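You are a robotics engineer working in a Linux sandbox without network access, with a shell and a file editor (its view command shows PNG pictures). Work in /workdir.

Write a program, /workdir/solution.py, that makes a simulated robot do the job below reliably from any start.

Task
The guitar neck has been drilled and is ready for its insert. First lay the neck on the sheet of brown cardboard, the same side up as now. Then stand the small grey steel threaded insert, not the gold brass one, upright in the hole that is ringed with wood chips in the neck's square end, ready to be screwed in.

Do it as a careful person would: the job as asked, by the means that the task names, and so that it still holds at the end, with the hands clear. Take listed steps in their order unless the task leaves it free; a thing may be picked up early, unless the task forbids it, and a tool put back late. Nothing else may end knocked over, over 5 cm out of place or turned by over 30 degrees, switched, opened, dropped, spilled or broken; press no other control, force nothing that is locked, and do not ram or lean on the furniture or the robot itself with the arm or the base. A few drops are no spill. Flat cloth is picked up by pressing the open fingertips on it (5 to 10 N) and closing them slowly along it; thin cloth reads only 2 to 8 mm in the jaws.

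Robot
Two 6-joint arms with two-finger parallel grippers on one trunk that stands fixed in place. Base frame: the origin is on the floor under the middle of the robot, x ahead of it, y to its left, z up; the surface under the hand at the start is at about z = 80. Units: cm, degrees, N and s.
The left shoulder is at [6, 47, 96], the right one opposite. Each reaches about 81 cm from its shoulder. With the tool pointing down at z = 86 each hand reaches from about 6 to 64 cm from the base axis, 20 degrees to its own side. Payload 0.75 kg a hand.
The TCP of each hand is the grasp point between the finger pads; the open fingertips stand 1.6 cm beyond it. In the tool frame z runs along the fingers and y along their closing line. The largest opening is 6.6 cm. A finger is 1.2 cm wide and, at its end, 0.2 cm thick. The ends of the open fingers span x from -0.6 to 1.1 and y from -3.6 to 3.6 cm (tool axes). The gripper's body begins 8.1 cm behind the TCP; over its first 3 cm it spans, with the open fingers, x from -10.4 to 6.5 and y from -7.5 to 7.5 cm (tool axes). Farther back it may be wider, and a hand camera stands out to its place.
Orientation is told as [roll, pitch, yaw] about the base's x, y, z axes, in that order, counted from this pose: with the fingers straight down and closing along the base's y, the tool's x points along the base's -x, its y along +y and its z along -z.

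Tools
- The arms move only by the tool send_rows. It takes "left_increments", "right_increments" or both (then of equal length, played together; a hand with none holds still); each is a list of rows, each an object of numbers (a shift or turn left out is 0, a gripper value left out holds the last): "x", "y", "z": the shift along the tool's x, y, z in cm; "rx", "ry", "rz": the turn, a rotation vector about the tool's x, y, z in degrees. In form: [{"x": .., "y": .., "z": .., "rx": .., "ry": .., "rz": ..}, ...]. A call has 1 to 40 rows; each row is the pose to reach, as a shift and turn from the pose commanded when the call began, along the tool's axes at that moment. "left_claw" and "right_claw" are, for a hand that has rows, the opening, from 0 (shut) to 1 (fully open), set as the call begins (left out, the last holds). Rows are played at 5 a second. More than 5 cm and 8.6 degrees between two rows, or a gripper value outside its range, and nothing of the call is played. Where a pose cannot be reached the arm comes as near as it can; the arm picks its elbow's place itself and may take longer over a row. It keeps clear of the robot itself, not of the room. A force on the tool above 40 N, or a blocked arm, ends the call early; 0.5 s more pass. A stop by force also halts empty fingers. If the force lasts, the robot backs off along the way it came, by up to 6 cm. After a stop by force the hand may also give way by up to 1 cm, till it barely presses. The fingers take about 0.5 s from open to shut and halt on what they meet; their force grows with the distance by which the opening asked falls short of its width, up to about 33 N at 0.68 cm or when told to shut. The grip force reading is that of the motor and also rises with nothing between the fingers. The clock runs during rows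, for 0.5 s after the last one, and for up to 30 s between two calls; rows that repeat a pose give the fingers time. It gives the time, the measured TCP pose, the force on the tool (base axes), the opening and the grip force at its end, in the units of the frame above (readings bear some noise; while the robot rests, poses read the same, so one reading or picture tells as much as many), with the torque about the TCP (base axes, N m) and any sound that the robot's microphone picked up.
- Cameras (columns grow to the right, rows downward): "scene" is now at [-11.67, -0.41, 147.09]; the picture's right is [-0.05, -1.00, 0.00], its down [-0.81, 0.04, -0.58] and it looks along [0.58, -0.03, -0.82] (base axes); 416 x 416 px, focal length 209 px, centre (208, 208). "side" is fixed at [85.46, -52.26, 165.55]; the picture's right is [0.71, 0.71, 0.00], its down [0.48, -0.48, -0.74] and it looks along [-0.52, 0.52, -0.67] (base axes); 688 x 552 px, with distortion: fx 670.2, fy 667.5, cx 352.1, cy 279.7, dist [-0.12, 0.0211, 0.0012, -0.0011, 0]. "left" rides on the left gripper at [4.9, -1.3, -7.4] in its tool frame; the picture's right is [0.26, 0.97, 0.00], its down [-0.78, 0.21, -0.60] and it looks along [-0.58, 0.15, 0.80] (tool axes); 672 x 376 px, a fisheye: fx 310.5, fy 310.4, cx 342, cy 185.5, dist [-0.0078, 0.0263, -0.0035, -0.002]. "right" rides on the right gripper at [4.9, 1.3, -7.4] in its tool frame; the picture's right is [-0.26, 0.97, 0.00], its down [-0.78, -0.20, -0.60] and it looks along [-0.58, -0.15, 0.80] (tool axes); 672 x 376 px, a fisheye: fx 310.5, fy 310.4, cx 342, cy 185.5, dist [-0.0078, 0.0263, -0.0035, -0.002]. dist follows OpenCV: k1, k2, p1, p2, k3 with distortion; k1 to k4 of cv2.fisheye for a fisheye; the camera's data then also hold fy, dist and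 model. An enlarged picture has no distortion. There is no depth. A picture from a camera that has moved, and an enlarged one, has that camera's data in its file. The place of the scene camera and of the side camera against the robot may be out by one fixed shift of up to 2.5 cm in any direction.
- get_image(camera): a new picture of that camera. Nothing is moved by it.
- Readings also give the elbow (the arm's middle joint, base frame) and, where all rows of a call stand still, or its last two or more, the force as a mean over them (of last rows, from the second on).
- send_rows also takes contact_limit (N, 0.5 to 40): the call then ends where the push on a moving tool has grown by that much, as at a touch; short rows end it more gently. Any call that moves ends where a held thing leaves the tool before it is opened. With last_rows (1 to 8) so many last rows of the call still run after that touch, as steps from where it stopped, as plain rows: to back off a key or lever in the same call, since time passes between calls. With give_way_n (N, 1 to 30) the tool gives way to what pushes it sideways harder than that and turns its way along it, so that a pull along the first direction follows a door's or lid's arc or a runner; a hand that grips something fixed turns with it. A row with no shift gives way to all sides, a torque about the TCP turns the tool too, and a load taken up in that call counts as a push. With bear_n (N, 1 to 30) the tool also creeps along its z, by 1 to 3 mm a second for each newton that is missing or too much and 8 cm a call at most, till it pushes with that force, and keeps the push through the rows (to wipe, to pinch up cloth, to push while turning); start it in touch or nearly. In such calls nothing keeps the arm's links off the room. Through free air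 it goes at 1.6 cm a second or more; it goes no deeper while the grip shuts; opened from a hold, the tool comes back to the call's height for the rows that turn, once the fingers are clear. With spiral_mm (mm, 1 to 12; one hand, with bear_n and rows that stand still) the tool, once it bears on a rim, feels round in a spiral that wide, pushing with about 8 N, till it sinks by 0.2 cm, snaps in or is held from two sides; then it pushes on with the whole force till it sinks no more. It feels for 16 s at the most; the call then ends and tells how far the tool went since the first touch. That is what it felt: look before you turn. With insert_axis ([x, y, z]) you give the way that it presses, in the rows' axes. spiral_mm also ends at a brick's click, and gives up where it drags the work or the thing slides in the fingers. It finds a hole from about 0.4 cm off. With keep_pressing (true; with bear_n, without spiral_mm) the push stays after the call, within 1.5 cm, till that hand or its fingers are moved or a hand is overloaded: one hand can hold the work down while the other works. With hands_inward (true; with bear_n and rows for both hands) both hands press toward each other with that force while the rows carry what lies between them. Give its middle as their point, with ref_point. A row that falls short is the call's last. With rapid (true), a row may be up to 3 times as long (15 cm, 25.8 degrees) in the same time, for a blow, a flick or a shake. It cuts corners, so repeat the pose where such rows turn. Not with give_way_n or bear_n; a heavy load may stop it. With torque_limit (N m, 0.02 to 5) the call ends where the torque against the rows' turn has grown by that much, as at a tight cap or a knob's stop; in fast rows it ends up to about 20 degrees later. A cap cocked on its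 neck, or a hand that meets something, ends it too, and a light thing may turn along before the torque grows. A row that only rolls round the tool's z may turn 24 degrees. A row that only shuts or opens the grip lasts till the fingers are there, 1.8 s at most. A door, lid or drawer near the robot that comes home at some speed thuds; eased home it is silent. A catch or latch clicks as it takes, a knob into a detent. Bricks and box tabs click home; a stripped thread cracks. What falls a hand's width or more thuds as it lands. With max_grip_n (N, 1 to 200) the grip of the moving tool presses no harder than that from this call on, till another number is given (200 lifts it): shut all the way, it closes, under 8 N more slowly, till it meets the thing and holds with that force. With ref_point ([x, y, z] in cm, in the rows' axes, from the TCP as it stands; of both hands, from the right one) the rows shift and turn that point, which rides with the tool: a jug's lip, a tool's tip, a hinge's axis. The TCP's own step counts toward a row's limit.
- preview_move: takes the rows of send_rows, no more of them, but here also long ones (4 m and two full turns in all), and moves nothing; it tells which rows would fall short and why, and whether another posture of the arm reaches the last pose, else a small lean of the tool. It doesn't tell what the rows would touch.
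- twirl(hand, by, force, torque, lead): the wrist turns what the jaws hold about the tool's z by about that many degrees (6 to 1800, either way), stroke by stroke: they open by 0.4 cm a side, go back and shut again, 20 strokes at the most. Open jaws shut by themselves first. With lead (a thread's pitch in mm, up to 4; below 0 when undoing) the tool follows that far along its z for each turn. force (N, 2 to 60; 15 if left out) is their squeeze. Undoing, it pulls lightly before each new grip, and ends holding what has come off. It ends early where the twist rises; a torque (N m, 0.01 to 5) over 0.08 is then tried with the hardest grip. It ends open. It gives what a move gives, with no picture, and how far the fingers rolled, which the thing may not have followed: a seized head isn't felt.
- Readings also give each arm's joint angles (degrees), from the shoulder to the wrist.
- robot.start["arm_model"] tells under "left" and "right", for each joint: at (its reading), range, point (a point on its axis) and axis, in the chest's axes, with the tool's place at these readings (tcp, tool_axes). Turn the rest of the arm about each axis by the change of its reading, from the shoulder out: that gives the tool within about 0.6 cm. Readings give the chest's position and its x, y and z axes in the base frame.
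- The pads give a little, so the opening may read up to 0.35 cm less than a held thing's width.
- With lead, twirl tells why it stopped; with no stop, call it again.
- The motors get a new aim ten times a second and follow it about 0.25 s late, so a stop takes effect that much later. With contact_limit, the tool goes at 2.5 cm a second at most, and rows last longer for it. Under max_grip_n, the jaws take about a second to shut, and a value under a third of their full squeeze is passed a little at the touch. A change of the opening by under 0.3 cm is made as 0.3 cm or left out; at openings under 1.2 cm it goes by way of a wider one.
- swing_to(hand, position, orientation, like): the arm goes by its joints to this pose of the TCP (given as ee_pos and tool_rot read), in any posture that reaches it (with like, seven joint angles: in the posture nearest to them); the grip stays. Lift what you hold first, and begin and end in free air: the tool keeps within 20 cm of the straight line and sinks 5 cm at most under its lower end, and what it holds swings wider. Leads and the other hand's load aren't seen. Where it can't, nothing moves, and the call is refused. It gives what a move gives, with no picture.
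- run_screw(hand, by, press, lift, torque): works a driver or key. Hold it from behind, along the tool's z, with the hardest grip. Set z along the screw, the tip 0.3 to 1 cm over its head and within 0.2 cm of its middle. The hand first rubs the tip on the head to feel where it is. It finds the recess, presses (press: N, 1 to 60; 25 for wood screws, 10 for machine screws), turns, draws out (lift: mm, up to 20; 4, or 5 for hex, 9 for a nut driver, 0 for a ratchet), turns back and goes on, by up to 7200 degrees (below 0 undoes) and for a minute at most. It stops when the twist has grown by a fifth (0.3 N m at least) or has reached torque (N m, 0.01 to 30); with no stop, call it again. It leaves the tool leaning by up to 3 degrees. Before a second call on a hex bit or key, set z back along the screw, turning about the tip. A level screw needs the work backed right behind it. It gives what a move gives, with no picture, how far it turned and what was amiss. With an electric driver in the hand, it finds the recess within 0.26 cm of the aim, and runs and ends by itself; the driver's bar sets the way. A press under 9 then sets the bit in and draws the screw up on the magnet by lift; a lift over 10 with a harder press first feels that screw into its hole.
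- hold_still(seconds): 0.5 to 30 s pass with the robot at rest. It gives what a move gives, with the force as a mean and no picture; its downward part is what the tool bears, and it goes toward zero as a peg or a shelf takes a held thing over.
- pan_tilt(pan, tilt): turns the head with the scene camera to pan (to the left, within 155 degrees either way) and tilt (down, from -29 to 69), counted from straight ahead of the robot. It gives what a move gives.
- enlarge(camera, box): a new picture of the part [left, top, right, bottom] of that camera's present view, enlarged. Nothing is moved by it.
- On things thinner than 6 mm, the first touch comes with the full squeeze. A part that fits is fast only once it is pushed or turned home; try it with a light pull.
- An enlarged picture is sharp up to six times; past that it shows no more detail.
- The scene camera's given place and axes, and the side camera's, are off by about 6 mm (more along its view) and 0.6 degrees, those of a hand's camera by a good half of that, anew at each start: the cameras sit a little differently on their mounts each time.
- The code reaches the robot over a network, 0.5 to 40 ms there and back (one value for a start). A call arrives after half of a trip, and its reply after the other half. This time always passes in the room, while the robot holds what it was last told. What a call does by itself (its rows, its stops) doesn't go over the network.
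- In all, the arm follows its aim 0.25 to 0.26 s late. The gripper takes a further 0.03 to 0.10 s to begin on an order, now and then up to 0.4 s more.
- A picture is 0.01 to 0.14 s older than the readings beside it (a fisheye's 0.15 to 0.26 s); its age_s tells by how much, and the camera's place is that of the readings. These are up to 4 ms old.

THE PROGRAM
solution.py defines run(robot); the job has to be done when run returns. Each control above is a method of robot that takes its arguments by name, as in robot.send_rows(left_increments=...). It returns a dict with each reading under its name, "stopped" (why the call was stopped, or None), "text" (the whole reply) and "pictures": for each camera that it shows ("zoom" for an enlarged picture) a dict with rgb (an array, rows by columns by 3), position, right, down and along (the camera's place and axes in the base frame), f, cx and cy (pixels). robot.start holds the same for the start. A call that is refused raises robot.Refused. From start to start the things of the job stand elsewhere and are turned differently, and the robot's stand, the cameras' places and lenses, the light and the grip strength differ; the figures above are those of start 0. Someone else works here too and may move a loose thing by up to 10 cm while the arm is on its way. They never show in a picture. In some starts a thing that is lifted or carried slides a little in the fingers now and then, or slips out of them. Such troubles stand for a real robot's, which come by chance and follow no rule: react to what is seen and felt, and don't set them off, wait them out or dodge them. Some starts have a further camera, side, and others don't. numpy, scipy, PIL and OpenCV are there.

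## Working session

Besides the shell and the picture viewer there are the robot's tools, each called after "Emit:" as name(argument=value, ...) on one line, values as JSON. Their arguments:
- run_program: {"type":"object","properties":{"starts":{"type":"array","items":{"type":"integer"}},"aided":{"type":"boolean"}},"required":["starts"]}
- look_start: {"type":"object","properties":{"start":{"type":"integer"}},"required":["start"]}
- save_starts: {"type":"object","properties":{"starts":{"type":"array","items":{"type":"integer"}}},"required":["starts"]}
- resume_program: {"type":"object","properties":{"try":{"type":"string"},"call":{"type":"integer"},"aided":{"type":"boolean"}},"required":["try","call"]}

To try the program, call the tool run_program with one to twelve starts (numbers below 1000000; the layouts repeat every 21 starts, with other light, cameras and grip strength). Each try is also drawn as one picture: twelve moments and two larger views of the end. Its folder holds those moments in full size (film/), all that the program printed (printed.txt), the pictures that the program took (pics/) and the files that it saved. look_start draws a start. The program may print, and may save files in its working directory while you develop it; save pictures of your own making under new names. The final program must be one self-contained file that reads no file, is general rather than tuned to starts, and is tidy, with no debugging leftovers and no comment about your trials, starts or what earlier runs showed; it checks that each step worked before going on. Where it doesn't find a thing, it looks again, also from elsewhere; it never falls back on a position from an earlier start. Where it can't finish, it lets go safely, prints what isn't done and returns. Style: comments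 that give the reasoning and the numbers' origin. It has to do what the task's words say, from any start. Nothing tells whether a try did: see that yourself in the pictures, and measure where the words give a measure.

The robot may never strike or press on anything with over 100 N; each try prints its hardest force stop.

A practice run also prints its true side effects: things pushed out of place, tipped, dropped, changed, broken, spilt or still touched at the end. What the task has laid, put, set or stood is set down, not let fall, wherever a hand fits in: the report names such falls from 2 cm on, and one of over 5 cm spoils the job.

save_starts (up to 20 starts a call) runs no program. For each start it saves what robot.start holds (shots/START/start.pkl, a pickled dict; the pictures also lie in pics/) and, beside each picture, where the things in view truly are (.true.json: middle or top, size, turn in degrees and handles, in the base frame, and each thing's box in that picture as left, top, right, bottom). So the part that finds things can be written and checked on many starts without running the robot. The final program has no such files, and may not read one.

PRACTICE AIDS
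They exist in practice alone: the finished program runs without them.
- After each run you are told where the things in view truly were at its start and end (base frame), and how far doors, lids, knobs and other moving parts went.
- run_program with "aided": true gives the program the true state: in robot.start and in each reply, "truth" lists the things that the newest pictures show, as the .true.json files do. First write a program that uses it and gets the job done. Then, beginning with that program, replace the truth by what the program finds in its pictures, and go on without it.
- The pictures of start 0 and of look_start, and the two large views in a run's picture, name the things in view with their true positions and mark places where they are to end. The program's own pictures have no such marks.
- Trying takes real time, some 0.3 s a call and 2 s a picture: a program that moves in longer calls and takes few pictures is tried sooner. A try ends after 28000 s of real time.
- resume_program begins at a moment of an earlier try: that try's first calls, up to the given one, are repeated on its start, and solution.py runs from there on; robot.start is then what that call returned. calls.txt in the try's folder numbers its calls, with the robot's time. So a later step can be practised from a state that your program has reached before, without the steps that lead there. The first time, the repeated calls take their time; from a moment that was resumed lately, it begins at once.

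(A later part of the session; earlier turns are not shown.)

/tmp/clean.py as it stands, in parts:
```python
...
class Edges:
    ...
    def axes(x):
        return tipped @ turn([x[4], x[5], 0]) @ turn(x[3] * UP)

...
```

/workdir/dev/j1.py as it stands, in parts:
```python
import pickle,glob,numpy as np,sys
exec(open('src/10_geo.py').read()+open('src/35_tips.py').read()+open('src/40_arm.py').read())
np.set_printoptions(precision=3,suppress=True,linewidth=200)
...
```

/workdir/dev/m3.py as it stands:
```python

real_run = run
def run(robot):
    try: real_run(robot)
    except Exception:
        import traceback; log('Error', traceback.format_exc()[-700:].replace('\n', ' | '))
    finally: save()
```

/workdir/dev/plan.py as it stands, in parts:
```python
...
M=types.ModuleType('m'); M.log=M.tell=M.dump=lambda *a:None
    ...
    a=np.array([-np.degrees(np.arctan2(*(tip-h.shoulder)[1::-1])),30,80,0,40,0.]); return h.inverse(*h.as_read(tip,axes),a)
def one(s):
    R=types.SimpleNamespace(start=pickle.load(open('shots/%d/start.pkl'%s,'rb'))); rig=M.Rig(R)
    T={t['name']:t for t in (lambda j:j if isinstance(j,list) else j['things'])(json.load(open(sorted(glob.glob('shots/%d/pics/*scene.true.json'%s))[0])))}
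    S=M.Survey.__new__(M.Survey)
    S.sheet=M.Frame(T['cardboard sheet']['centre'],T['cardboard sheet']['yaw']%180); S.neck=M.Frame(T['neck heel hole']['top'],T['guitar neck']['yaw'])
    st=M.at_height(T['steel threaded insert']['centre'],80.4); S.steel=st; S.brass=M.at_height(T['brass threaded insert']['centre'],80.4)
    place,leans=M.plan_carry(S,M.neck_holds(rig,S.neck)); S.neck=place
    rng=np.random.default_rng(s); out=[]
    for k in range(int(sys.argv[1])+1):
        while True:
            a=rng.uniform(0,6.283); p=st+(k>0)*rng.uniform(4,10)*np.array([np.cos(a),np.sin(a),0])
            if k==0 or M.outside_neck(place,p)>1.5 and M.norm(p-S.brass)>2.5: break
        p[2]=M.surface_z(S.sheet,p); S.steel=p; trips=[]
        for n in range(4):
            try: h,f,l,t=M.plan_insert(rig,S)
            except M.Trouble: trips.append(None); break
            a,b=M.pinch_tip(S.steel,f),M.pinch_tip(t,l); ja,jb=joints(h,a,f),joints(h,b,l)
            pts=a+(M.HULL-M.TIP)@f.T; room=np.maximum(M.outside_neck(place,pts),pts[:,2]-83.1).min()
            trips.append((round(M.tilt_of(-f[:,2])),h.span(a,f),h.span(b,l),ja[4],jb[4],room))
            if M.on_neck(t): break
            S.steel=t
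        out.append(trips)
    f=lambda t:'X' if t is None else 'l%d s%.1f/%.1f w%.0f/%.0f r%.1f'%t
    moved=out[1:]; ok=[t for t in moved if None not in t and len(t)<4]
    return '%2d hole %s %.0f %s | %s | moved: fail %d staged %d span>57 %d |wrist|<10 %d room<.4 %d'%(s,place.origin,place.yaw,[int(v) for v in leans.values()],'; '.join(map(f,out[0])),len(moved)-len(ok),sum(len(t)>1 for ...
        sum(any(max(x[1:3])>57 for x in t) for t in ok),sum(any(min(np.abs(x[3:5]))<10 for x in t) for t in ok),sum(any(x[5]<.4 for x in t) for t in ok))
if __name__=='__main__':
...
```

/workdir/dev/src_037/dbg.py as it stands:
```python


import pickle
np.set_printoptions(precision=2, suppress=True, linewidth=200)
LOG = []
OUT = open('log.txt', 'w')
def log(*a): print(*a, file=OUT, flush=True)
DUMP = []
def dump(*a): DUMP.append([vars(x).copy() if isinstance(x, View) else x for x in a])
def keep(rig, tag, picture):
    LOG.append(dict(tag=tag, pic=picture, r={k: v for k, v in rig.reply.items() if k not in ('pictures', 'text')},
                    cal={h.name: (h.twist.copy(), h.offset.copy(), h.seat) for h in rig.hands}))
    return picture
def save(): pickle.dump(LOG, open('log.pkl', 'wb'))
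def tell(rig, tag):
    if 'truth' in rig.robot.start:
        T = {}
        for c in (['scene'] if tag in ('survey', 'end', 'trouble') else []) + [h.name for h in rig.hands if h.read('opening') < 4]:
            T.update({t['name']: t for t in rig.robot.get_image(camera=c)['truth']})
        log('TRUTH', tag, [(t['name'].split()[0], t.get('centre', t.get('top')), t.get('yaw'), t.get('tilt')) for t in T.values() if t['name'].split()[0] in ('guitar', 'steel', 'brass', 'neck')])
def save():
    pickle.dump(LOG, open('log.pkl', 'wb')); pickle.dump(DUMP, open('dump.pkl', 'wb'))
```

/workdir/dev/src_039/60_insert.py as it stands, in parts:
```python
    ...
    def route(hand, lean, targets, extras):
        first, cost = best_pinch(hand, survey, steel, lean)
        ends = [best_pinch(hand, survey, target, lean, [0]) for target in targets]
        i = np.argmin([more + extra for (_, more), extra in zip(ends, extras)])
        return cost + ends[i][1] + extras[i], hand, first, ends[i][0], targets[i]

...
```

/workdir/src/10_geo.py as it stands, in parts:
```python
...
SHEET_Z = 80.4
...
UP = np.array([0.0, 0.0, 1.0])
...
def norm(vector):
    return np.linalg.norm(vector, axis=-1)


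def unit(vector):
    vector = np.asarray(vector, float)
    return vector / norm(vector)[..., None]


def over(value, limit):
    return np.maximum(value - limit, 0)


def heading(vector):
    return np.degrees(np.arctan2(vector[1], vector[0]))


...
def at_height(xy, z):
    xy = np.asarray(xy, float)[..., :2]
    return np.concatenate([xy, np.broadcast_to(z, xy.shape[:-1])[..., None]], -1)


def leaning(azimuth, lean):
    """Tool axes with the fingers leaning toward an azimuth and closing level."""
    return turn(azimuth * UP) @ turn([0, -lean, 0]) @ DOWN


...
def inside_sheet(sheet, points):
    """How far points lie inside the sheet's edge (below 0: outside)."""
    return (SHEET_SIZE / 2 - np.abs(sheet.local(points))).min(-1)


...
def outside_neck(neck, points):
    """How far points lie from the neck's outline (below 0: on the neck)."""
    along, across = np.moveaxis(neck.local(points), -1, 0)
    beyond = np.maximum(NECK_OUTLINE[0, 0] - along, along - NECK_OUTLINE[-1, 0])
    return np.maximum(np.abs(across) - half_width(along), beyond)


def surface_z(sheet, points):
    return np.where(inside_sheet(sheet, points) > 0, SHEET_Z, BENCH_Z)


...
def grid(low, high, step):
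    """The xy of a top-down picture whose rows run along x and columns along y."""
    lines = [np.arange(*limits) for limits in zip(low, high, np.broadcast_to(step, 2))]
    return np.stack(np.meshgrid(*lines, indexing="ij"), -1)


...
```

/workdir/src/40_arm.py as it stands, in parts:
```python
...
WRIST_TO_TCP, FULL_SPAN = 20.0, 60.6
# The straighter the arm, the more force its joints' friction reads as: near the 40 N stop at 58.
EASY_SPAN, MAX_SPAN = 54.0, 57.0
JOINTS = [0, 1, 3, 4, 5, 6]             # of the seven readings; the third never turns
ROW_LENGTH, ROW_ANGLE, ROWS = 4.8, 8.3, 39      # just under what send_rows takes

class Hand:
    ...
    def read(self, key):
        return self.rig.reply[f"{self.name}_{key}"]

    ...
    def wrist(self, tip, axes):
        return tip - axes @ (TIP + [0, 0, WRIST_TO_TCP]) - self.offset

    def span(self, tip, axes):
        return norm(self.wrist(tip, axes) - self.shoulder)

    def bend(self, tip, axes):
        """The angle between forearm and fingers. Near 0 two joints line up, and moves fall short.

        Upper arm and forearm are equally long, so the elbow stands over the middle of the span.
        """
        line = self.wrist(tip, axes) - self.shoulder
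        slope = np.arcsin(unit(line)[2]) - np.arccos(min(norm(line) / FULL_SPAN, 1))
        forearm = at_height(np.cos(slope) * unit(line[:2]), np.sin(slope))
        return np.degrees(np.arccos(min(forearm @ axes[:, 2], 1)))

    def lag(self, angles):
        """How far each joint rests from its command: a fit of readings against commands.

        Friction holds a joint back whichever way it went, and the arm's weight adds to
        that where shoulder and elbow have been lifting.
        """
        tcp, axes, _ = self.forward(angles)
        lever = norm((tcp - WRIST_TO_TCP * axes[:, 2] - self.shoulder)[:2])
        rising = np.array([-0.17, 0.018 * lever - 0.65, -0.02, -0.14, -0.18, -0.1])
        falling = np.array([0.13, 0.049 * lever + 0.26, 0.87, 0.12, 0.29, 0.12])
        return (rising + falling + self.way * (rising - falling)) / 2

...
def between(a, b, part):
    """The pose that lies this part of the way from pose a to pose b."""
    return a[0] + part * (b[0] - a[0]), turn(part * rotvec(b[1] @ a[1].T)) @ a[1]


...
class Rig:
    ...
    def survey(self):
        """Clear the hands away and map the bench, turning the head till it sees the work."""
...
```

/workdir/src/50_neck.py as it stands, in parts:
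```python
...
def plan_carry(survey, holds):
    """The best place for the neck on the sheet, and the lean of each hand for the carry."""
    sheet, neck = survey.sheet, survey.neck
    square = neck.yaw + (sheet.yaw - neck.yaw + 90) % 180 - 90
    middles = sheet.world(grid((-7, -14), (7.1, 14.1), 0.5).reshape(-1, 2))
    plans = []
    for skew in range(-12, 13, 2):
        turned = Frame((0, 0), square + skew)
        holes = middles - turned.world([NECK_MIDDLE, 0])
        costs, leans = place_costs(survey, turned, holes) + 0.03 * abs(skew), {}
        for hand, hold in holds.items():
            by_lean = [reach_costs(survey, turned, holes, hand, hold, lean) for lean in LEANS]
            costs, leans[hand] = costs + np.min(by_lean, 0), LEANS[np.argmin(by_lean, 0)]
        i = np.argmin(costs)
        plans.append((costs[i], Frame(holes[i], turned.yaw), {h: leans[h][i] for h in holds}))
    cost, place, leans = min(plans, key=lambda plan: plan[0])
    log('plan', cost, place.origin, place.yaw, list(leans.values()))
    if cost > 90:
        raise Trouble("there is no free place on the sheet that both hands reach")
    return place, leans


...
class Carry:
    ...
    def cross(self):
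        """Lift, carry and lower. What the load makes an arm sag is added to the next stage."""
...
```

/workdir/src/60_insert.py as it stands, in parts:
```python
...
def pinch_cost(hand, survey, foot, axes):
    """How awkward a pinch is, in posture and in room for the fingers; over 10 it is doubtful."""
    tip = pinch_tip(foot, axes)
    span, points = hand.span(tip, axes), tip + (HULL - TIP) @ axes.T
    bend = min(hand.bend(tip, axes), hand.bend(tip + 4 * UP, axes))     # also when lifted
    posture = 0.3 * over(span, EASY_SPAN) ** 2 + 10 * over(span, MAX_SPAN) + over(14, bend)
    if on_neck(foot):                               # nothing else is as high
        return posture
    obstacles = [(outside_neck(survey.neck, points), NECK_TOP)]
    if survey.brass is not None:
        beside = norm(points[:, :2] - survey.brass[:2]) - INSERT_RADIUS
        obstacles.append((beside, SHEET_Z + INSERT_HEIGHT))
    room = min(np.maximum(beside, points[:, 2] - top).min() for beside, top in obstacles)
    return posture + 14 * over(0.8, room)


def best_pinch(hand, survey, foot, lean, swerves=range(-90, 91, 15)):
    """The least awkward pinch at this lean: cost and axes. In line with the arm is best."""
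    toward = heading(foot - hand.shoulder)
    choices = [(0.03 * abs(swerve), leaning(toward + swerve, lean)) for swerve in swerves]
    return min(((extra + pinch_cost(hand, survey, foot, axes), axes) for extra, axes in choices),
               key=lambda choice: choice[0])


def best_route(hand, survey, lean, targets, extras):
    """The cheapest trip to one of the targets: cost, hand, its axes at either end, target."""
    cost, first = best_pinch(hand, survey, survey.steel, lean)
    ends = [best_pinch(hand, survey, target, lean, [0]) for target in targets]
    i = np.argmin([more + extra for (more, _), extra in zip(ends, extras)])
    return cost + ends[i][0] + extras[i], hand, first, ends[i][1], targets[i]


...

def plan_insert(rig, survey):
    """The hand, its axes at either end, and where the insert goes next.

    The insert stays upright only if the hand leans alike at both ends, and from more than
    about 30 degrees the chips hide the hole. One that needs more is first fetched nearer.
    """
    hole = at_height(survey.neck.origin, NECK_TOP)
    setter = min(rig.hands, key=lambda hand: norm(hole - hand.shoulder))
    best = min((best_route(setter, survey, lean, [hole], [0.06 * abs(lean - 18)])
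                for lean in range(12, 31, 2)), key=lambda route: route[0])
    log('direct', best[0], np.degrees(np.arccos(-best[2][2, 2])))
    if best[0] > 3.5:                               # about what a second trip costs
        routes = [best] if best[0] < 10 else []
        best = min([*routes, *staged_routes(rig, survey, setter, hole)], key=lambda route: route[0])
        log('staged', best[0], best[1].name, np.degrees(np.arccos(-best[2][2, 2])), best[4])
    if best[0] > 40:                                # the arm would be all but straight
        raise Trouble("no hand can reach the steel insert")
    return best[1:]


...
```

```bash
cd /workdir; python3 - <<'E'
def sub(p,a,b):
    s=open(p).read(); assert s.count(a)==1,(p,a); open(p,'w').write(s.replace(a,b))
def cut(p,a,b,new):
    s=open(p).read(); i=s.index(a); j=s.index(b,i); open(p,'w').write(s[:i]+new+s[j:])
cut('src/40_arm.py','    def bend(self','    def lag(self','''    def bend(self, tip, axes):
        """How far the fingers point below the forearm's line, plus half of how far beside it.

        In line with it two joints coincide and moves fall short; above it the wrist flips over.
        Upper arm and forearm are equally long, so the elbow stands over the middle of the span.
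        """
        line = self.wrist(tip, axes) - self.shoulder
        slope = np.arcsin(unit(line)[2]) - np.arccos(min(norm(line) / FULL_SPAN, 1))
        level = unit(at_height(line, 0.0))
        below, beside = np.sin(slope) * level - np.cos(slope) * UP, np.cross(UP, level)
        return np.degrees(axes[:, 2] @ below + 0.5 * abs(axes[:, 2] @ beside))

''')
p='src/60_insert.py'
sub(p,'''    bend = min(hand.bend(tip, axes), hand.bend(tip + 4 * UP, axes))     # also when lifted
    posture = 0.3 * over(span, EASY_SPAN) ** 2 + 10 * over(span, MAX_SPAN) + over(14, bend)
''','''    posture = 0.3 * over(span, EASY_SPAN) ** 2 + 10 * over(span, MAX_SPAN)
    posture += over(MIN_BEND, hand.bend(tip, axes))
''')
sub('src/40_arm.py','''EASY_SPAN, MAX_SPAN = 54.0, 57.0
''','''EASY_SPAN, MAX_SPAN = 54.0, 57.0
MIN_BEND = 13                           # for the wrist: twice what the readings may be off by
''')
cut(p,'def best_pinch(','def plan_insert(','''def cheapest(choices):
    return min(choices, key=lambda choice: choice[0])


def best_pinch(hand, survey, foot, lean, swerves):
    """The least awkward pinch at this lean: cost and axes. In line with the arm is best."""
    toward = heading(foot - hand.shoulder)
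    choices = [(0.03 * abs(swerve), leaning(toward + swerve, lean)) for swerve in swerves]
    return cheapest((extra + pinch_cost(hand, survey, foot, axes), axes) for extra, axes in choices)


def direct_routes(survey, setter, hole):
    """Trips to the hole: cost, hand, its axes at either end, target. A lean of 18 sees best."""
    for lean in range(12, 31, 2):
        cost, first = best_pinch(setter, survey, survey.steel, lean, range(-90, 91, 15))
        more, last = best_pinch(setter, survey, hole, lean, [0])
        yield cost + more + 0.06 * abs(lean - 18), setter, first, last, hole


def staged_routes(rig, survey, setter, hole):
    """Trips with either hand to level places from which the setter can take the insert on."""
    sheet, steel = survey.sheet, survey.steel
    spots = (sheet.origin + grid((-26, -33), (15, 33.1), 1.5)).reshape(-1, 2)
    spots = spots[(np.abs(inside_sheet(sheet, spots)) > 2) & (outside_neck(survey.neck, spots) > 3)]
    spots = at_height(spots, surface_z(sheet, spots))
    onward = np.array([min(best_pinch(setter, survey, spot, lean, [0])[0] + 0.1 * (lean - 20)
                           for lean in (20, 28)) for spot in spots])
    # Short ways are better, and the sheet is better than the bench in front of it.
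    onward += 0.08 * norm(spots - steel) + 0.04 * norm(spots - hole) + 2 * (spots[:, 2] < SHEET_Z)
    # The hand swerves to the same side at both ends, or its wrist would straighten on the way.
    for hand, side in itertools.product(rig.hands, (-1, 1)):
        pinches = {lean: best_pinch(hand, survey, steel, lean, side * np.arange(0, 91, 15))
                   for lean in range(12, 57, 2)}
        lean = min(pinches, key=lambda lean: pinches[lean][0] + 0.12 * lean)
        cost, first = pinches[lean]
        for i in np.argsort(onward)[:400]:
            more, last = best_pinch(hand, survey, spots[i], lean, side * np.array([0, 30, 45]))
            yield cost + more + onward[i] + 0.03 * lean, hand, first, last, spots[i]


''')
sub(p,'''    best = min((best_route(setter, survey, lean, [hole], [0.06 * abs(lean - 18)])
                for lean in range(12, 31, 2)), key=lambda route: route[0])
''','''    best = cheapest(direct_routes(survey, setter, hole))
''')
sub(p,'''        best = min([*routes, *staged_routes(rig, survey, setter, hole)], key=lambda route: route[0])
''','''        best = cheapest([*routes, *staged_routes(rig, survey, setter, hole)])
''')
sub('src/50_neck.py','min(plans, key=lambda plan: plan[0])','cheapest(plans)')
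cut(p,'def cheapest(','def best_pinch(','')
sub('src/10_geo.py','def heading(','''def cheapest(choices):
    return min(choices, key=lambda choice: choice[0])


def heading(''')
s=open('dev/plan.py').read()
s=s.replace("ja[4],jb[4],room))","h.bend(a,f),h.bend(b,l),room,minb))").replace("            trips.append((round","            minb=min(np.degrees(np.arccos(min(1,fore(h,*M.between((a,f),(b,l),q))@M.between((a,f),(b,l),q)[1][:,2]))) for q in np.linspace(0,1,21))\n            trips.append((round")
s=s.replace("r%.1f'%t","r%.1f m%.0f'%t").replace("min(np.abs(x[3:5]))<10","x[6]<10")
s=s.replace("def one(s):","""def fore(h,tip,axes):
    line=h.wrist(tip,axes)-h.shoulder; sl=np.arcsin(M.unit(line)[2])-np.arccos(min(M.norm(line)/60.6,1)); return M.at_height(np.cos(sl)*M.unit(line[:2]),np.sin(sl))
def one(s):""")
open('dev/plan.py','w').write(s)
E
time OMP_NUM_THREADS=1 python3 dev/plan.py 20
```

```text
 0 hole [56.  22.7] -92 [10, 22] | l12 s54.0/53.6 w48/48 r1.2 m57; l28 s54.5/46.4 w37/29 r5.6 m31 | moved: fail 0 staged 14 span>57 0 |wrist|<10 0 room<.4 1
 1 hole [61.1 29.8] -95 [28, 38] | l38 s54.5/47.5 w27/16 r1.1 m16; l18 s54.4/52.2 w45/44 r4.2 m48 | moved: fail 0 staged 7 span>57 0 |wrist|<10 0 room<.4 0
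 2 hole [ 52.1 -16.2] 86 [18, 10] | l18 s53.4/49.9 w44/42 r1.0 m47 | moved: fail 0 staged 0 span>57 0 |wrist|<10 0 room<.4 0
 3 hole [55.3 26.8] -96 [10, 16] | l30 s54.6/43.5 w36/24 r1.3 m25 | moved: fail 0 staged 8 span>57 0 |wrist|<10 0 room<.4 1
 4 hole [46.7 28.2] -89 [10, 10] | l38 s54.7/47.9 w28/17 r4.5 m17; l20 s54.0/38.8 w43/30 r3.7 m32 | moved: fail 0 staged 11 span>57 3 |wrist|<10 3 room<.4 0
 5 hole [ 58.9 -15.8] 88 [22, 38] | l30 s54.9/51.5 w41/33 r1.0 m36 | moved: fail 0 staged 3 span>57 0 |wrist|<10 0 room<.4 2
 6 hole [58.8 30.9] -93 [10, 38] | l24 s54.9/53.7 w41/39 r1.1 m44; l22 s54.1/48.3 w42/37 r5.9 m39 | moved: fail 0 staged 10 span>57 0 |wrist|<10 0 room<.4 2
 7 hole [42.9 32.6] -86 [10, 16] | l28 s54.3/30.8 w37/15 r7.7 m16 | moved: fail 0 staged 7 span>57 0 |wrist|<10 0 room<.4 0
 8 hole [45. 31.] -90 [10, 10] | l30 s54.2/32.5 w35/14 r5.0 m14 | moved: fail 0 staged 8 span>57 0 |wrist|<10 0 room<.4 0
 9 hole [45. 31.] -90 [10, 10] | l30 s54.3/32.6 w35/14 r5.0 m14 | moved: fail 0 staged 9 span>57 0 |wrist|<10 2 room<.4 0
10 hole [52.5 27. ] -96 [10, 10] | l52 s56.5/46.1 w15/18 r3.4 m10; l18 s53.7/45.2 w44/38 r3.8 m41 | moved: fail 5 staged 11 span>57 3 |wrist|<10 5 room<.4 0
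11 hole [49.9 23. ] -93 [10, 10] | l54 s57.1/47.1 w14/17 r3.6 m10; l20 s54.3/43.9 w44/35 r4.3 m37 | moved: fail 7 staged 12 span>57 3 |wrist|<10 3 room<.4 0
12 hole [55.7 29.7] -98 [10, 20] | l22 s54.5/45.7 w42/34 r1.2 m37 | moved: fail 0 staged 1 span>57 0 |wrist|<10 0 room<.4 0
13 hole [56.5 22.8] -90 [10, 34] | l12 s53.0/54.3 w47/49 r1.1 m56; l30 s54.7/46.2 w36/27 r5.7 m28 | moved: fail 0 staged 19 span>57 0 |wrist|<10 0 room<.4 0
14 hole [45. 31.] -90 [10, 10] | l30 s54.2/32.6 w35/14 r5.0 m14 | moved: fail 0 staged 5 span>57 0 |wrist|<10 0 room<.4 0
15 hole [45. 31.] -90 [10, 10] | l30 s54.2/32.6 w35/14 r5.0 m14 | moved: fail 0 staged 4 span>57 0 |wrist|<10 0 room<.4 0
16 hole [57.5 28.6] -96 [10, 26] | l30 s55.2/44.8 w37/25 r1.4 m26 | moved: fail 0 staged 9 span>57 0 |wrist|<10 0 room<.4 1
17 hole [ 54.3 -21.4] 102 [10, 10] | l48 s54.6/53.8 w16/14 r5.1 m12; l18 s48.0/49.2 w38/41 r2.0 m41 | moved: fail 1 staged 19 span>57 2 |wrist|<10 2 room<.4 0
18 hole [ 49.3 -14.9] 83 [10, 10] | l52 s55.6/45.1 w13/16 r3.5 m9; l18 s53.1/48.4 w43/41 r3.5 m45 | moved: fail 3 staged 17 span>57 5 |wrist|<10 6 room<.4 0
19 hole [58.4 31.2] -96 [10, 32] | l30 s55.2/44.9 w37/25 r1.4 m26 | moved: fail 0 staged 3 span>57 0 |wrist|<10 0 room<.4 0
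20 hole [57.4 27.4] -93 [10, 30] | l18 s54.6/54.4 w45/45 r0.9 m52; l22 s54.5/48.1 w42/37 r5.5 m39 | moved: fail 0 staged 8 span>57 0 |wrist|<10 0 room<.4 0
real	1m33.500s
user	2m58.533s
sys	0m0.163s
```

```bash
cd /workdir && ./mk.sh && wc -l src/*.py solution.py && cat mk.sh && ls
```

```text
   238 src/10_geo.py
   195 src/20_map.py
    93 src/30_reg.py
   131 src/35_tips.py
   390 src/40_arm.py
   175 src/50_neck.py
   356 src/60_insert.py
    68 src/70_main.py
    25 src/dbg.py
  1678 solution.py
  3349 total
#!/bin/bash
cat src/[1-7]*.py src/dbg.py ${1:-dev/m3.py} > solution.py; python3 -m py_compile solution.py
__pycache__
dev
mk.sh
pics
runs
shots
solution.py
src
start0
v
```

```bash
cd /workdir && cat src/40_arm.py src/50_neck.py
```

```text
# ---------------------------------------------------------------- the arms

# The fingers, in tool axes, from the gripper's data and from the hand cameras' view of them.
TIP = np.array([0.4, 0.0, 1.7])         # the middle of the fingertips' end
TIP_OUTLINE = np.array([[-0.32, 0, 0.7], [-0.1, 0, 1.7], [0.92, 0, 1.7], [0.95, 0.11, 1.7],
                        [1.29, 0.81, 0]])       # one fingertip, with y counted from its pad
FULL_OPENING = 6.6
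# From the arm model: the wrist lies 20 behind the TCP, and at most 60.6 from the shoulder.
WRIST_TO_TCP, FULL_SPAN = 20.0, 60.6
# The straighter the arm, the more force its joints' friction reads as: near the 40 N stop at 58.
EASY_SPAN, MAX_SPAN = 54.0, 57.0
MIN_BEND = 13                           # for the wrist: twice what the readings may be off by
JOINTS = [0, 1, 3, 4, 5, 6]             # of the seven readings; the third never turns
ROW_LENGTH, ROW_ANGLE, ROWS = 4.8, 8.3, 39      # just under what send_rows takes


class Hand:
    """One arm, moved in the map's frame by the place of its fingertips and the tool's axes."""

    def __init__(self, rig, name, side):
        self.rig, self.name, self.side = rig, name, side
        start = rig.robot.start
        model, chest = start["arm_model"][name], np.array(start["chest position"])
        self.zero = np.array(model["at"])[JOINTS]
        self.pivots = np.array(model["point"])[JOINTS] + chest
        self.spindles = unit(np.array(model["axis"])[JOINTS])
        self.home = np.array(model["tcp"]) + chest, nearest_rotation(np.array(model["tool_axes"]).T)
        self.shoulder = self.pivots[1]
        self.first = self.reading()
        self.aim = self.first                       # the pose that the robot was last told
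        self.axes = self.first[1]                   # the tool's axes that were last wanted
        self.shut = False                           # whether the fingers may be holding something
        self.way = np.ones(6)                       # the way each joint last turned
        self.twist, self.offset = np.eye(3), np.zeros(3)    # from the readings to the map
        self.mount = None                           # how far the camera sits from where it reads

    # -- readings

    def read(self, key):
        return self.rig.reply[f"{self.name}_{key}"]

    def reading(self):
        rotation = Rotation.from_euler("xyz", self.read("tool_rot"), degrees=True)
        return np.array(self.read("ee_pos")), rotation.as_matrix() @ DOWN

    def pose(self):
        tcp, axes = self.reading()
        axes = self.twist @ axes
        return tcp + self.offset + axes @ TIP, axes

    def tip(self):
        return self.pose()[0]

    def as_read(self, tip, axes):
        return tip - axes @ TIP - self.offset, self.twist.T @ axes

    def joints(self):
        return self.inverse(*self.reading(), np.array(self.read("joint angles"))[JOINTS])

    # -- kinematics

    def forward(self, angles):
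        """The TCP, the tool's axes and the Jacobian at these joint angles."""
        rotation, shift, spindles, pivots = np.eye(3), np.zeros(3), [], []
        for spindle, pivot, angle in zip(self.spindles, self.pivots, angles - self.zero):
            spindles.append(rotation @ spindle)
            pivots.append(rotation @ pivot + shift)
            own = turn(spindle * angle)
            shift, rotation = shift + rotation @ (pivot - own @ pivot), rotation @ own
        tcp = rotation @ self.home[0] + shift
        jacobian = np.hstack([np.radians(np.cross(spindles, tcp - pivots)), spindles]).T
        return tcp, rotation @ self.home[1], jacobian

    def inverse(self, tcp, axes, angles):
        """The joint angles for a pose, by damped Newton steps from these."""
        for _ in range(60):
            now, now_axes, jacobian = self.forward(angles)
            miss = np.r_[tcp - now, rotvec(axes @ now_axes.T)]
            if np.abs(miss).max() < 1e-3:
                break
            step = np.linalg.solve(jacobian.T @ jacobian + 1e-5 * np.eye(6), jacobian.T @ miss)
            angles = angles + step * min(1, 15 / np.abs(step).max())
        return angles

    def wrist(self, tip, axes):
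        return tip - axes @ (TIP + [0, 0, WRIST_TO_TCP]) - self.offset

    def span(self, tip, axes):
        return norm(self.wrist(tip, axes) - self.shoulder)

    def bend(self, tip, axes):
        """How far the fingers point below the forearm's line, plus half of how far beside it.

        In line with it two joints coincide and moves fall short; above it the wrist flips over.
        Upper arm and forearm are equally long, so the elbow stands over the middle of the span.
        """
        line = self.wrist(tip, axes) - self.shoulder
        slope = np.arcsin(unit(line)[2]) - np.arccos(min(norm(line) / FULL_SPAN, 1))
        level = unit(at_height(line, 0.0))
        below, beside = np.sin(slope) * level - np.cos(slope) * UP, np.cross(UP, level)
        return np.degrees(axes[:, 2] @ below + 0.5 * abs(axes[:, 2] @ beside))

    def lag(self, angles):
        """How far each joint rests from its command: a fit of readings against commands.

        Friction holds a joint back whichever way it went, and the arm's weight adds to
        that where shoulder and elbow have been lifting.
        """
        tcp, axes, _ = self.forward(angles)
        lever = norm((tcp - WRIST_TO_TCP * axes[:, 2] - self.shoulder)[:2])
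        rising = np.array([-0.17, 0.018 * lever - 0.65, -0.02, -0.14, -0.18, -0.1])
        falling = np.array([0.13, 0.049 * lever + 0.26, 0.87, 0.12, 0.29, 0.12])
        return (rising + falling + self.way * (rising - falling)) / 2

    def aims_for(self, path):
        """The poses to command so that the soft arm follows a path of (tip, axes)."""
        angles = self.joints()
        stuck, aims = angles, []
        for tip, axes in path:
            angles = self.inverse(*self.as_read(tip, axes), angles)
            # Smaller turns than these aren't worth reversing a joint through its friction.
            turning = np.abs(angles - stuck) > [0.03, 0.08, 0.12, 0.08, 0.08, 0.1]
            self.way = np.where(turning, np.sign(angles - stuck), self.way)
            stuck = np.where(turning, angles, stuck)
            aims.append(self.forward(angles - self.lag(angles))[:2])
        return aims

    def take_stop(self):
        """After a stop the motors only bear the arm's weight, where it has got to."""
        self.way, angles = np.zeros(6), self.joints()
        self.aim, self.axes = self.forward(angles - self.lag(angles))[:2], self.pose()[1]

    # -- moves

    def move(self, tip, axes=None, step=2.5):
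        self.rig.move({self: (tip, self.axes if axes is None else axes)}, step)

    def grip(self, opening, force=200):
        self.rig.grip({self: opening}, force)

    def rise(self, height):
        """Straight up, and toward the shoulder as far as a stretched arm needs."""
        tip, axes = self.pose()
        if tip[2] < height - 0.5:
            tip = at_height(tip, height)
            excess = over(self.span(tip, axes), MAX_SPAN - 0.5)
            self.move(tip - excess * unit(at_height(tip - self.shoulder, 0.0)), axes, step=1.5)

    def park(self):
        """Up and to the side, out of the head camera's view of the work, and never with a load."""
        if self.shut:
            self.rig.release({self: FULL_OPENING})
        self.rise(BENCH_Z + 14)                     # a swing may sink by 5
        place = np.array([27.0, 48.0 * self.side, 110.0])
        if norm(self.aim[0] - place) > 0.01:
            before = self.joints()
            reply = self.rig.call("swing_to", hand=self.name, position=place.tolist(),
                                  orientation=[0, 0, 0])
            self.aim, self.axes, self.way = (place, DOWN), DOWN, np.sign(self.joints() - before)
            self.rig.check(reply, [self])

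    # -- the hand's camera

    def look(self):
        self.rig.call("hold_still", seconds=0.5)    # a fisheye picture is up to 0.26 s old
        return self.rig.picture(self.name)

    def on_map(self, view):
        """A view from the hand's present pose, with all that is known of its errors taken out."""
        tcp, axes = self.reading()
        return view.moved(tcp, axes @ self.mount, np.eye(3)).moved(tcp, self.offset, self.twist)

    def close_look(self, point, radius):
        """An enlarged picture round a point; the first picture tells how the camera rides."""
        (tcp, axes), (first_tcp, first_axes) = self.reading(), self.first
        whole = View(self.rig.robot.start["pictures"][self.name])
        whole = self.on_map(whole.moved(first_tcp, tcp - first_tcp, axes @ first_axes.T))
        return self.on_map(View(self.rig.enlarge(self.name, whole, point, radius)))

    def true_up(self, seen, known, twist):
        """Correct the hand's pose by a landmark, which was seen at one place but is at another."""
        tcp = self.reading()[0] + self.offset
        self.twist = twist @ self.twist
        self.offset = self.offset + known - tcp - twist @ (seen - tcp)

    def find_mount(self, picture):
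        """Shift the camera in the tool's frame till it sees both fingertips where they are."""
        view, (tcp, axes) = View(picture), self.reading()
        edges = Edges(view, brightness(view.rgb), 1.0, 0.8)
        outline = divided(TIP_OUTLINE + [0, self.read("opening") / 2, 0], 8)
        fingers = np.array([outline[::-1], outline * [1, -1, 1]])

        def rate(shifts):
            return edges.rate(tcp + (fingers - shifts[..., None, None, :]) @ axes.T).min(-1)

        # A mount is off by some 0.3 cm; 1 cm covers it.
        across = grid((-1, -1), (1, 1), 0.04).reshape(-1, 2)
        layers = (at_height(across, z) for z in np.arange(-1.2, 1.21, 0.1))
        shift = max((layer[np.argmax(rate(layer))] for layer in layers), key=rate)
        shift, rating = climb(rate, shift, np.array([0.02, 0.02, 0.05]))
        log(self.name, 'seat', shift, round(float(rating), 2))
        if rating < 0.42:                           # under half of a sharp outline
            raise Trouble(f"the {self.name} camera does not show its fingertips clearly")
        self.mount = shift

    def locate(self, survey, picture=None, wide=False):
        """Match a picture to the map and correct the hand's pose by it. Returns the view."""
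        view = self.on_map(View(picture or self.look()))
        tcp = self.reading()[0] + self.offset
        # At first the hand may be 6 degrees out and the map 3 cm; later only what posture adds.
        tilts, margin = ((-5, -2.5, 0, 2.5, 5), 5.5) if wide else ((-2, 0, 2), 2.0)
        true, score = match_to_map(survey, view, tcp, tilts, margin)
        twist = true.axes @ view.axes.T
        shift = true.pos - tcp - twist @ (view.pos - tcp)
        log(self.name, 'locate', round(float(score), 2), rotvec(twist), shift)
        if score < 0.3 or norm(shift) > margin + 1 or norm(rotvec(twist)) > 2.5 * max(tilts) + 1:
            raise Trouble(f"the {self.name} hand's picture does not match the map")
        self.twist, self.offset = twist @ self.twist, self.offset + shift
        return true


def between(a, b, part):
    """The pose that lies this part of the way from pose a to pose b."""
    return a[0] + part * (b[0] - a[0]), turn(part * rotvec(b[1] @ a[1].T)) @ a[1]


def in_steps(legs, length, angle):
    """For each hand's leg (from pose, to pose), equally many steps, none over these limits."""
    count = 1 + int(max(max(norm(b[0] - a[0]) / length, norm(rotvec(b[1] @ a[1].T)) / angle)
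                        for a, b in legs.values()))
    return {hand: [between(*leg, (i + 1) / count) for i in range(count)]
            for hand, leg in legs.items()}


class Rig:
    """The robot: its latest readings, its two hands and its head camera."""

    def __init__(self, robot):
        self.robot, self.reply = robot, robot.start
        self.hands = Hand(self, "left", 1), Hand(self, "right", -1)
        self.gazes = [(0, 50), (12, 48), (-12, 52)]     # the head's pan and tilt, tried in turn
        self.head_drop = None                           # how much lower the head is than it reads

    def call(self, control, **arguments):
        try:
            reply = getattr(self.robot, control)(**arguments)
        except self.robot.Refused as refusal:
            raise Trouble(f"{control} was refused: {refusal}") from None
        if "left_ee_pos" in reply:
            self.reply = reply
        return reply

    def picture(self, camera):
        return self.call("get_image", camera=camera)["pictures"][camera]

    def enlarge(self, camera, view, point, radius):
        """A close picture of what lies within a radius of a point."""
        size = np.array(view.rgb.shape[1::-1])
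        half = min(int(radius * view.pixels_per_cm(point)), size.min() // 2 - 1)
        middle = np.clip(np.round(view.project(point)), half, size - half)
        box = [int(edge) for edge in np.r_[middle - half, middle + half]]
        return self.call("enlarge", camera=camera, box=box)["pictures"]["zoom"]

    # -- moves, for one hand or for both together

    def play(self, aims, **options):
        for hand, line in aims.items():
            tcp, axes = hand.aim
            rows = [np.r_[(p - tcp) @ axes, rotvec(axes.T @ a)].tolist() for p, a in line]
            options[f"{hand.name}_increments"] = [dict(zip(("x", "y", "z", "rx", "ry", "rz"), row))
                                                  for row in rows]
        reply = self.call("send_rows", **options)
        for hand, line in aims.items():
            hand.aim = line[-1]
        self.check(reply, aims)

    def check(self, reply, hands):
        """A row that falls short ends a call just as a stop does, but only the text tells so."""
        cause = reply["stopped"] or ("out of reach" in reply["text"] and "a pose was out of reach")
        if cause:
            log('STOP', cause, [(h.name, h.tip(), h.read('opening'), h.read('joint angles')) for h in hands], [k + str(v) for k, v in reply.items() if 'reach' in k])
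            for hand in hands:
                hand.take_stop()
            raise Trouble(f"a move was cut short: {cause}")

    def follow(self, paths):
        """Play paths of equal length, one for each moving hand."""
        corners = {hand: [hand.aim, *hand.aims_for(path)] for hand, path in paths.items()}
        aims = {hand: [] for hand in paths}
        for legs in zip(*map(itertools.pairwise, corners.values())):
            for hand, steps in in_steps(dict(zip(paths, legs)), ROW_LENGTH, ROW_ANGLE).items():
                aims[hand] += steps
        for hand, path in paths.items():
            hand.axes = path[-1][1]
        while any(aims.values()):
            # The last row is played twice, so that the arm has settled when it is read.
            self.play({hand: line[:ROWS] + line[:ROWS][-1:] for hand, line in aims.items()})
            aims = {hand: line[ROWS:] for hand, line in aims.items()}
        for hand, path in paths.items():
            log('  ', hand.name, 'at', hand.tip(), 'miss', hand.tip() - path[-1][0], rotvec(hand.pose()[1] @ hand.axes.T), 'F', hand.read('wrist_force'), hand.read('opening'))

    def move(self, goals, step=2.5):
        """Straight lines from where the hands are to (tip, axes), at so many cm a row."""
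        legs = {hand: (hand.pose(), goal) for hand, goal in goals.items()}
        self.follow(in_steps(legs, step, 5))

    def relax(self, hands):
        """Stop pressing, so that the hands neither sag nor drag when they let go."""
        for hand in hands:
            hand.way = np.zeros(6)
        self.follow({hand: [hand.pose()] for hand in hands})

    def grip(self, openings, force=200):
        """Set the fingers, for 1.6 s: under a force limit they take a second, and start late."""
        claws = {f"{hand.name}_claw": opening / FULL_OPENING for hand, opening in openings.items()}
        for hand, opening in openings.items():
            hand.shut |= opening == 0
        self.play({hand: [hand.aim] * 8 for hand in openings}, max_grip_n=force, **claws)
        for hand, opening in openings.items():
            hand.shut = opening == 0
        log('grip', [(hand.name, hand.read('opening'), hand.read('grasp_force'), hand.tip()) for hand in openings])

    def release(self, openings):
        """Open for certain: a stop would leave the fingers halfway."""
        with contextlib.suppress(Trouble):
            self.relax(openings)
        for _ in range(3):
            with contextlib.suppress(Trouble):
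                self.grip(openings)
                return
        raise Trouble("the fingers would not open")

    # -- the head

    def survey(self):
        """Clear the hands away and map the bench, turning the head till it sees the work."""
        for hand in self.hands:
            hand.park()
        for _ in self.gazes[1:]:
            with contextlib.suppress(Trouble):
                return self.map_bench(*self.gazes[0])
            self.look_elsewhere()
        return self.map_bench(*self.gazes[0])

    def look_elsewhere(self):
        self.gazes.append(self.gazes.pop(0))

    def head_view(self, picture):
        return View(picture).moved(0, -(self.head_drop or 0) * UP, np.eye(3))

    def map_bench(self, pan, tilt):
        self.call("pan_tilt", pan=pan, tilt=tilt)
        self.call("hold_still", seconds=0.5)
        whole = self.head_view(self.picture("scene"))
        # Tiles 40 cm across have all the detail that the camera gives; turned, it sees one more.
        tiles = [(31, y) for y in (-58, -29, 0, 29, 58)] + [(61, y) for y in (-33, 2, 37)]
        tiles += [(26, 72 * np.sign(pan))] if pan else []
        survey = Survey([self.head_view(self.enlarge("scene", whole, at_height(tile, BENCH_Z), 20))
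                         for tile in tiles])
        scale = survey.find_neck(BENCH_Z)
        if self.head_drop is None:
            # The neck's known length tells how high the camera really is.
            self.head_drop = (survey.eye[2] - BENCH_Z - NECK_HEIGHT) * (1 - 1 / scale)
            survey.lower_camera(self.head_drop)
        survey.find_sheet()
        survey.find_neck(surface_z(survey.sheet, survey.neck.world([NECK_MIDDLE, 0])))
        survey.steel, survey.brass = (next(iter(feet), None) for feet in survey.find_inserts())
        log('survey neck', survey.neck.origin, survey.neck.yaw, 'sheet', survey.sheet.origin, survey.sheet.yaw, 'steel', survey.steel, survey.brass, scale)
        return survey


def calibrate(hand, survey):
    """Over the near corner of the sheet: a light ground for the fingertips, edges for the map."""
    hand.grip(FULL_OPENING)
    for outward, inside, height in ((20, 2, 14), (15, 4, 17), (18, -1, 11)):
        across = SHEET_SIZE[1] / 2 - inside
        spots = survey.sheet.world([[outward * hand.side, way * across] for way in (-1, 1)])
        spot = at_height(spots[np.argmin(spots[:, 0])], SHEET_Z + height)
        try:
            hand.move(spot, leaning(heading(spot - hand.shoulder), 0), step=4)
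            picture = hand.look()
            hand.find_mount(picture)
            hand.locate(survey, picture, wide=True)
            return
        except Trouble:
            log('TROUBLE calibrating', hand.name)
            hand.mount = None
    raise Trouble(f"the {hand.name} hand can't find itself on the map")


# ---------------------------------------------------------------- step 1: the neck

# The hands hold the square heel behind the hole, and the shaft just short of the nut.
HEEL_GRIP, HEAD_GRIP = -3.0, 38.5
LEANS = np.arange(10, 39, 2)            # leaning more, the camera's mount would touch the head
# The lift clears the inserts by 1.5 and no more, so that the neck has little to fall.
LIFT = SHEET_Z - BENCH_Z + INSERT_HEIGHT + 1.5
# The parts of the way ahead and sideways: mostly sideways first, as tools stand beside the sheet.
STAGES = ((0, 0), (0.05, 0.2), (0.12, 0.55), (0.25, 0.87), (0.6, 1), (1, 1))


def neck_holds(rig, neck):
    """For each hand, the heel's first: where along the neck it grips, and which way it leans."""
    heel, head = rig.hands if neck.axes[1, 0] < 0 else rig.hands[::-1]
    return {heel: (HEEL_GRIP, 0), head: (HEAD_GRIP, 180)}


def hold_pose(neck, hold, lean, z):
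    along, facing = hold
    return at_height(neck.world([along, 0]), z), leaning(neck.yaw + facing, lean)


def place_costs(survey, turned, holes):
    """How poor places for the neck are: near the sheet's edge or an insert. Over 90 won't do.

    The places are those of the hole, for a neck that lies like the one at the origin.
    """
    margin = inside_sheet(survey.sheet, holes[:, None] + turned.world(NECK_RIM)).min(-1)
    off_centre = norm(holes + turned.world([NECK_MIDDLE, 0]) - survey.sheet.origin)
    costs = np.where(margin < 0.5, np.inf, 2 * over(2, margin) + 0.05 * off_centre)
    for insert, room in ((survey.steel, 3.2), (survey.brass, 2.6)):     # fingers go round the steel
        if insert is not None:
            gap = outside_neck(turned, insert[:2] - holes)
            costs += 3 * over(room, gap) + 100 * (gap < 1.8)
    if survey.steel is not None and survey.steel[0] > survey.sheet.origin[0]:
        # On the sheet's far half it takes a flat hand, whose camera comes low 12 short of it.
        costs += 0.3 * over(15, outside_neck(turned, survey.steel[:2] - holes))
    return costs


def reach_costs(survey, turned, holes, hand, hold, lean):
    """How awkward it is for a hand to take the neck to such places at this lean."""
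    tip, axes = hold_pose(turned, hold, lean, SHEET_Z + 3)
    tips = tip + at_height(holes, 0.0)
    at_first = hand.span(*hold_pose(survey.neck, hold, lean, BENCH_Z + 7))
    span = np.maximum(hand.span(tips, axes), at_first)
    costs = 0.3 * over(span, EASY_SPAN) ** 2 + 20 * over(span, MAX_SPAN) + 0.03 * lean
    if hand.side < 0:                   # the drill press's table overhangs the sheet's right end
        costs += 0.7 * over(np.abs(survey.sheet.local(hand.wrist(tips, axes))[:, 0]), 25)
    if hold[0] == HEEL_GRIP:            # this hand will also have to reach the hole, leaning little
        costs += over(norm(holes - hand.shoulder[:2]), 62)
    return costs


def plan_carry(survey, holds):
    """The best place for the neck on the sheet, and the lean of each hand for the carry."""
    sheet, neck = survey.sheet, survey.neck
    square = neck.yaw + (sheet.yaw - neck.yaw + 90) % 180 - 90
    middles = sheet.world(grid((-7, -14), (7.1, 14.1), 0.5).reshape(-1, 2))
    plans = []
    for skew in range(-12, 13, 2):
        turned = Frame((0, 0), square + skew)
        holes = middles - turned.world([NECK_MIDDLE, 0])
        costs, leans = place_costs(survey, turned, holes) + 0.03 * abs(skew), {}
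        for hand, hold in holds.items():
            by_lean = [reach_costs(survey, turned, holes, hand, hold, lean) for lean in LEANS]
            costs, leans[hand] = costs + np.min(by_lean, 0), LEANS[np.argmin(by_lean, 0)]
        i = np.argmin(costs)
        plans.append((costs[i], Frame(holes[i], turned.yaw), {h: leans[h][i] for h in holds}))
    cost, place, leans = cheapest(plans)
    log('plan', cost, place.origin, place.yaw, list(leans.values()))
    if cost > 90:
        raise Trouble("there is no free place on the sheet that both hands reach")
    return place, leans


def check_chips(hand, survey):
    """Someone may have moved the neck since the map was made: are the chips still there?"""
    step = 0.15
    points = at_height(survey.neck.origin + grid((-6, -6), (6, 6), step), BENCH_Z + NECK_HEIGHT)

    def heap(rgb):
        red = ratio(rgb, 0, 1)
        redder = blur(np.clip(red - np.median(red), 0, 0.4), 1.5 / step)
        return redder.max(), points[peak(redder)]

    mapped, was_at = heap(survey.colours(points)[0])
    seen, is_at = heap(hand.on_map(View(hand.look())).sample(points)[0])
    log('chips', was_at, mapped, is_at, seen)
    # A whole heap rates over 0.2. Without one, only the fingers can tell that the neck is there.
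    if mapped > 0.12 and (seen < 0.06 or norm(is_at - was_at) > 1.2):
        raise Trouble("the neck is no longer where it was seen")


class Carry:
    """The neck's trip, with a hand near each end: its length would twist it out of one."""

    def __init__(self, rig, survey):
        self.rig, self.survey, self.holds = rig, survey, neck_holds(rig, survey.neck)
        self.place, self.leans = plan_carry(survey, self.holds)
        # The 1 cm wide tips grip low, where the sides are steep: their lower corner is 0.5 up.
        self.low = {hand: 0.5 + 0.5 * np.sin(np.radians(lean)) for hand, lean in self.leans.items()}

    def poses(self, neck, height):
        return {hand: hold_pose(neck, hold, self.leans[hand], BENCH_Z + self.low[hand] + height)
                for hand, hold in self.holds.items()}

    def holding(self):
        """The hands whose opening is the neck's width; the pads give by up to 0.35."""
        return [hand for hand, (along, _) in self.holds.items()
                if abs(hand.read("opening") - 2 * half_width(along)) < 0.6]

    def check_hold(self):
        if len(self.holding()) < 2:
            raise Trouble("a hand has no proper hold of the neck")

    def approach(self):
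        """Bring the open fingers down round the neck."""
        rig, neck, hands = self.rig, self.survey.neck, list(self.holds)
        rig.grip(dict.fromkeys(hands, FULL_OPENING))
        rig.move(self.poses(neck, 9.4), step=4)
        for hand in hands:
            hand.locate(self.survey)
        rig.move(self.poses(neck, 3.8), step=1.2)
        check_chips(hands[0], self.survey)
        rig.move(self.poses(neck, 0), step=0.5)
        if any(hand.tip()[2] > BENCH_Z + self.low[hand] + 0.7 for hand in hands):
            raise Trouble("a finger came down on the neck")
        # Going down, the joints' friction reads as 5 to 10 N. More is a fingertip on the bench.
        grounded = [hand for hand in hands if hand.read("wrist_force")[2] > 12]
        if grounded:
            for hand in grounded:
                hand.offset[2] -= 0.3
            rig.move(self.poses(neck, 0))

    def cross(self):
        """Lift, carry and lower. What the load makes an arm sag is added to the next stage."""
        neck, place, sag = self.survey.neck, self.place, dict.fromkeys(self.holds, 0.2)
        for ahead, aside in STAGES:
            self.check_hold()
            goals = self.poses(Frame(neck.origin + (ahead, aside) * (place.origin - neck.origin),
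                                     neck.yaw + ahead * (place.yaw - neck.yaw)), LIFT)
            raised = {hand: (tip + sag[hand] * UP, axes) for hand, (tip, axes) in goals.items()}
            self.rig.move(raised, step=1.2 if ahead else 0.5)
            for hand, (tip, _) in goals.items():
                sag[hand] += 0.6 * (tip - hand.tip())[2]
        self.check_hold()
        # The hands' height is good to 0.3, so that much lower the neck is sure to lie.
        self.rig.move(self.poses(place, SHEET_Z - BENCH_Z - 0.3), step=0.3)

    def land(self):
        """A hand that has lost the neck is now above it: only one that still holds it goes down."""
        goals = {}
        for hand in self.holding():
            ground = surface_z(self.survey.sheet, hand.tip())
            goals[hand] = at_height(hand.tip(), ground + self.low[hand]), hand.axes
        if goals:
            self.rig.move(goals, step=0.3)


def lay_neck(rig, survey):
    carry = Carry(rig, survey)
    carry.approach()
    try:
        rig.grip(dict.fromkeys(carry.holds, 0))
        carry.cross()
    except Trouble:
        carry.land()
        raise
    finally:
        rig.release(dict.fromkeys(carry.holds, FULL_OPENING))
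        clear = {hand: (at_height(hand.tip(), BENCH_Z + 5), hand.axes) for hand in carry.holds}
        rig.move(clear, step=0.7)
```

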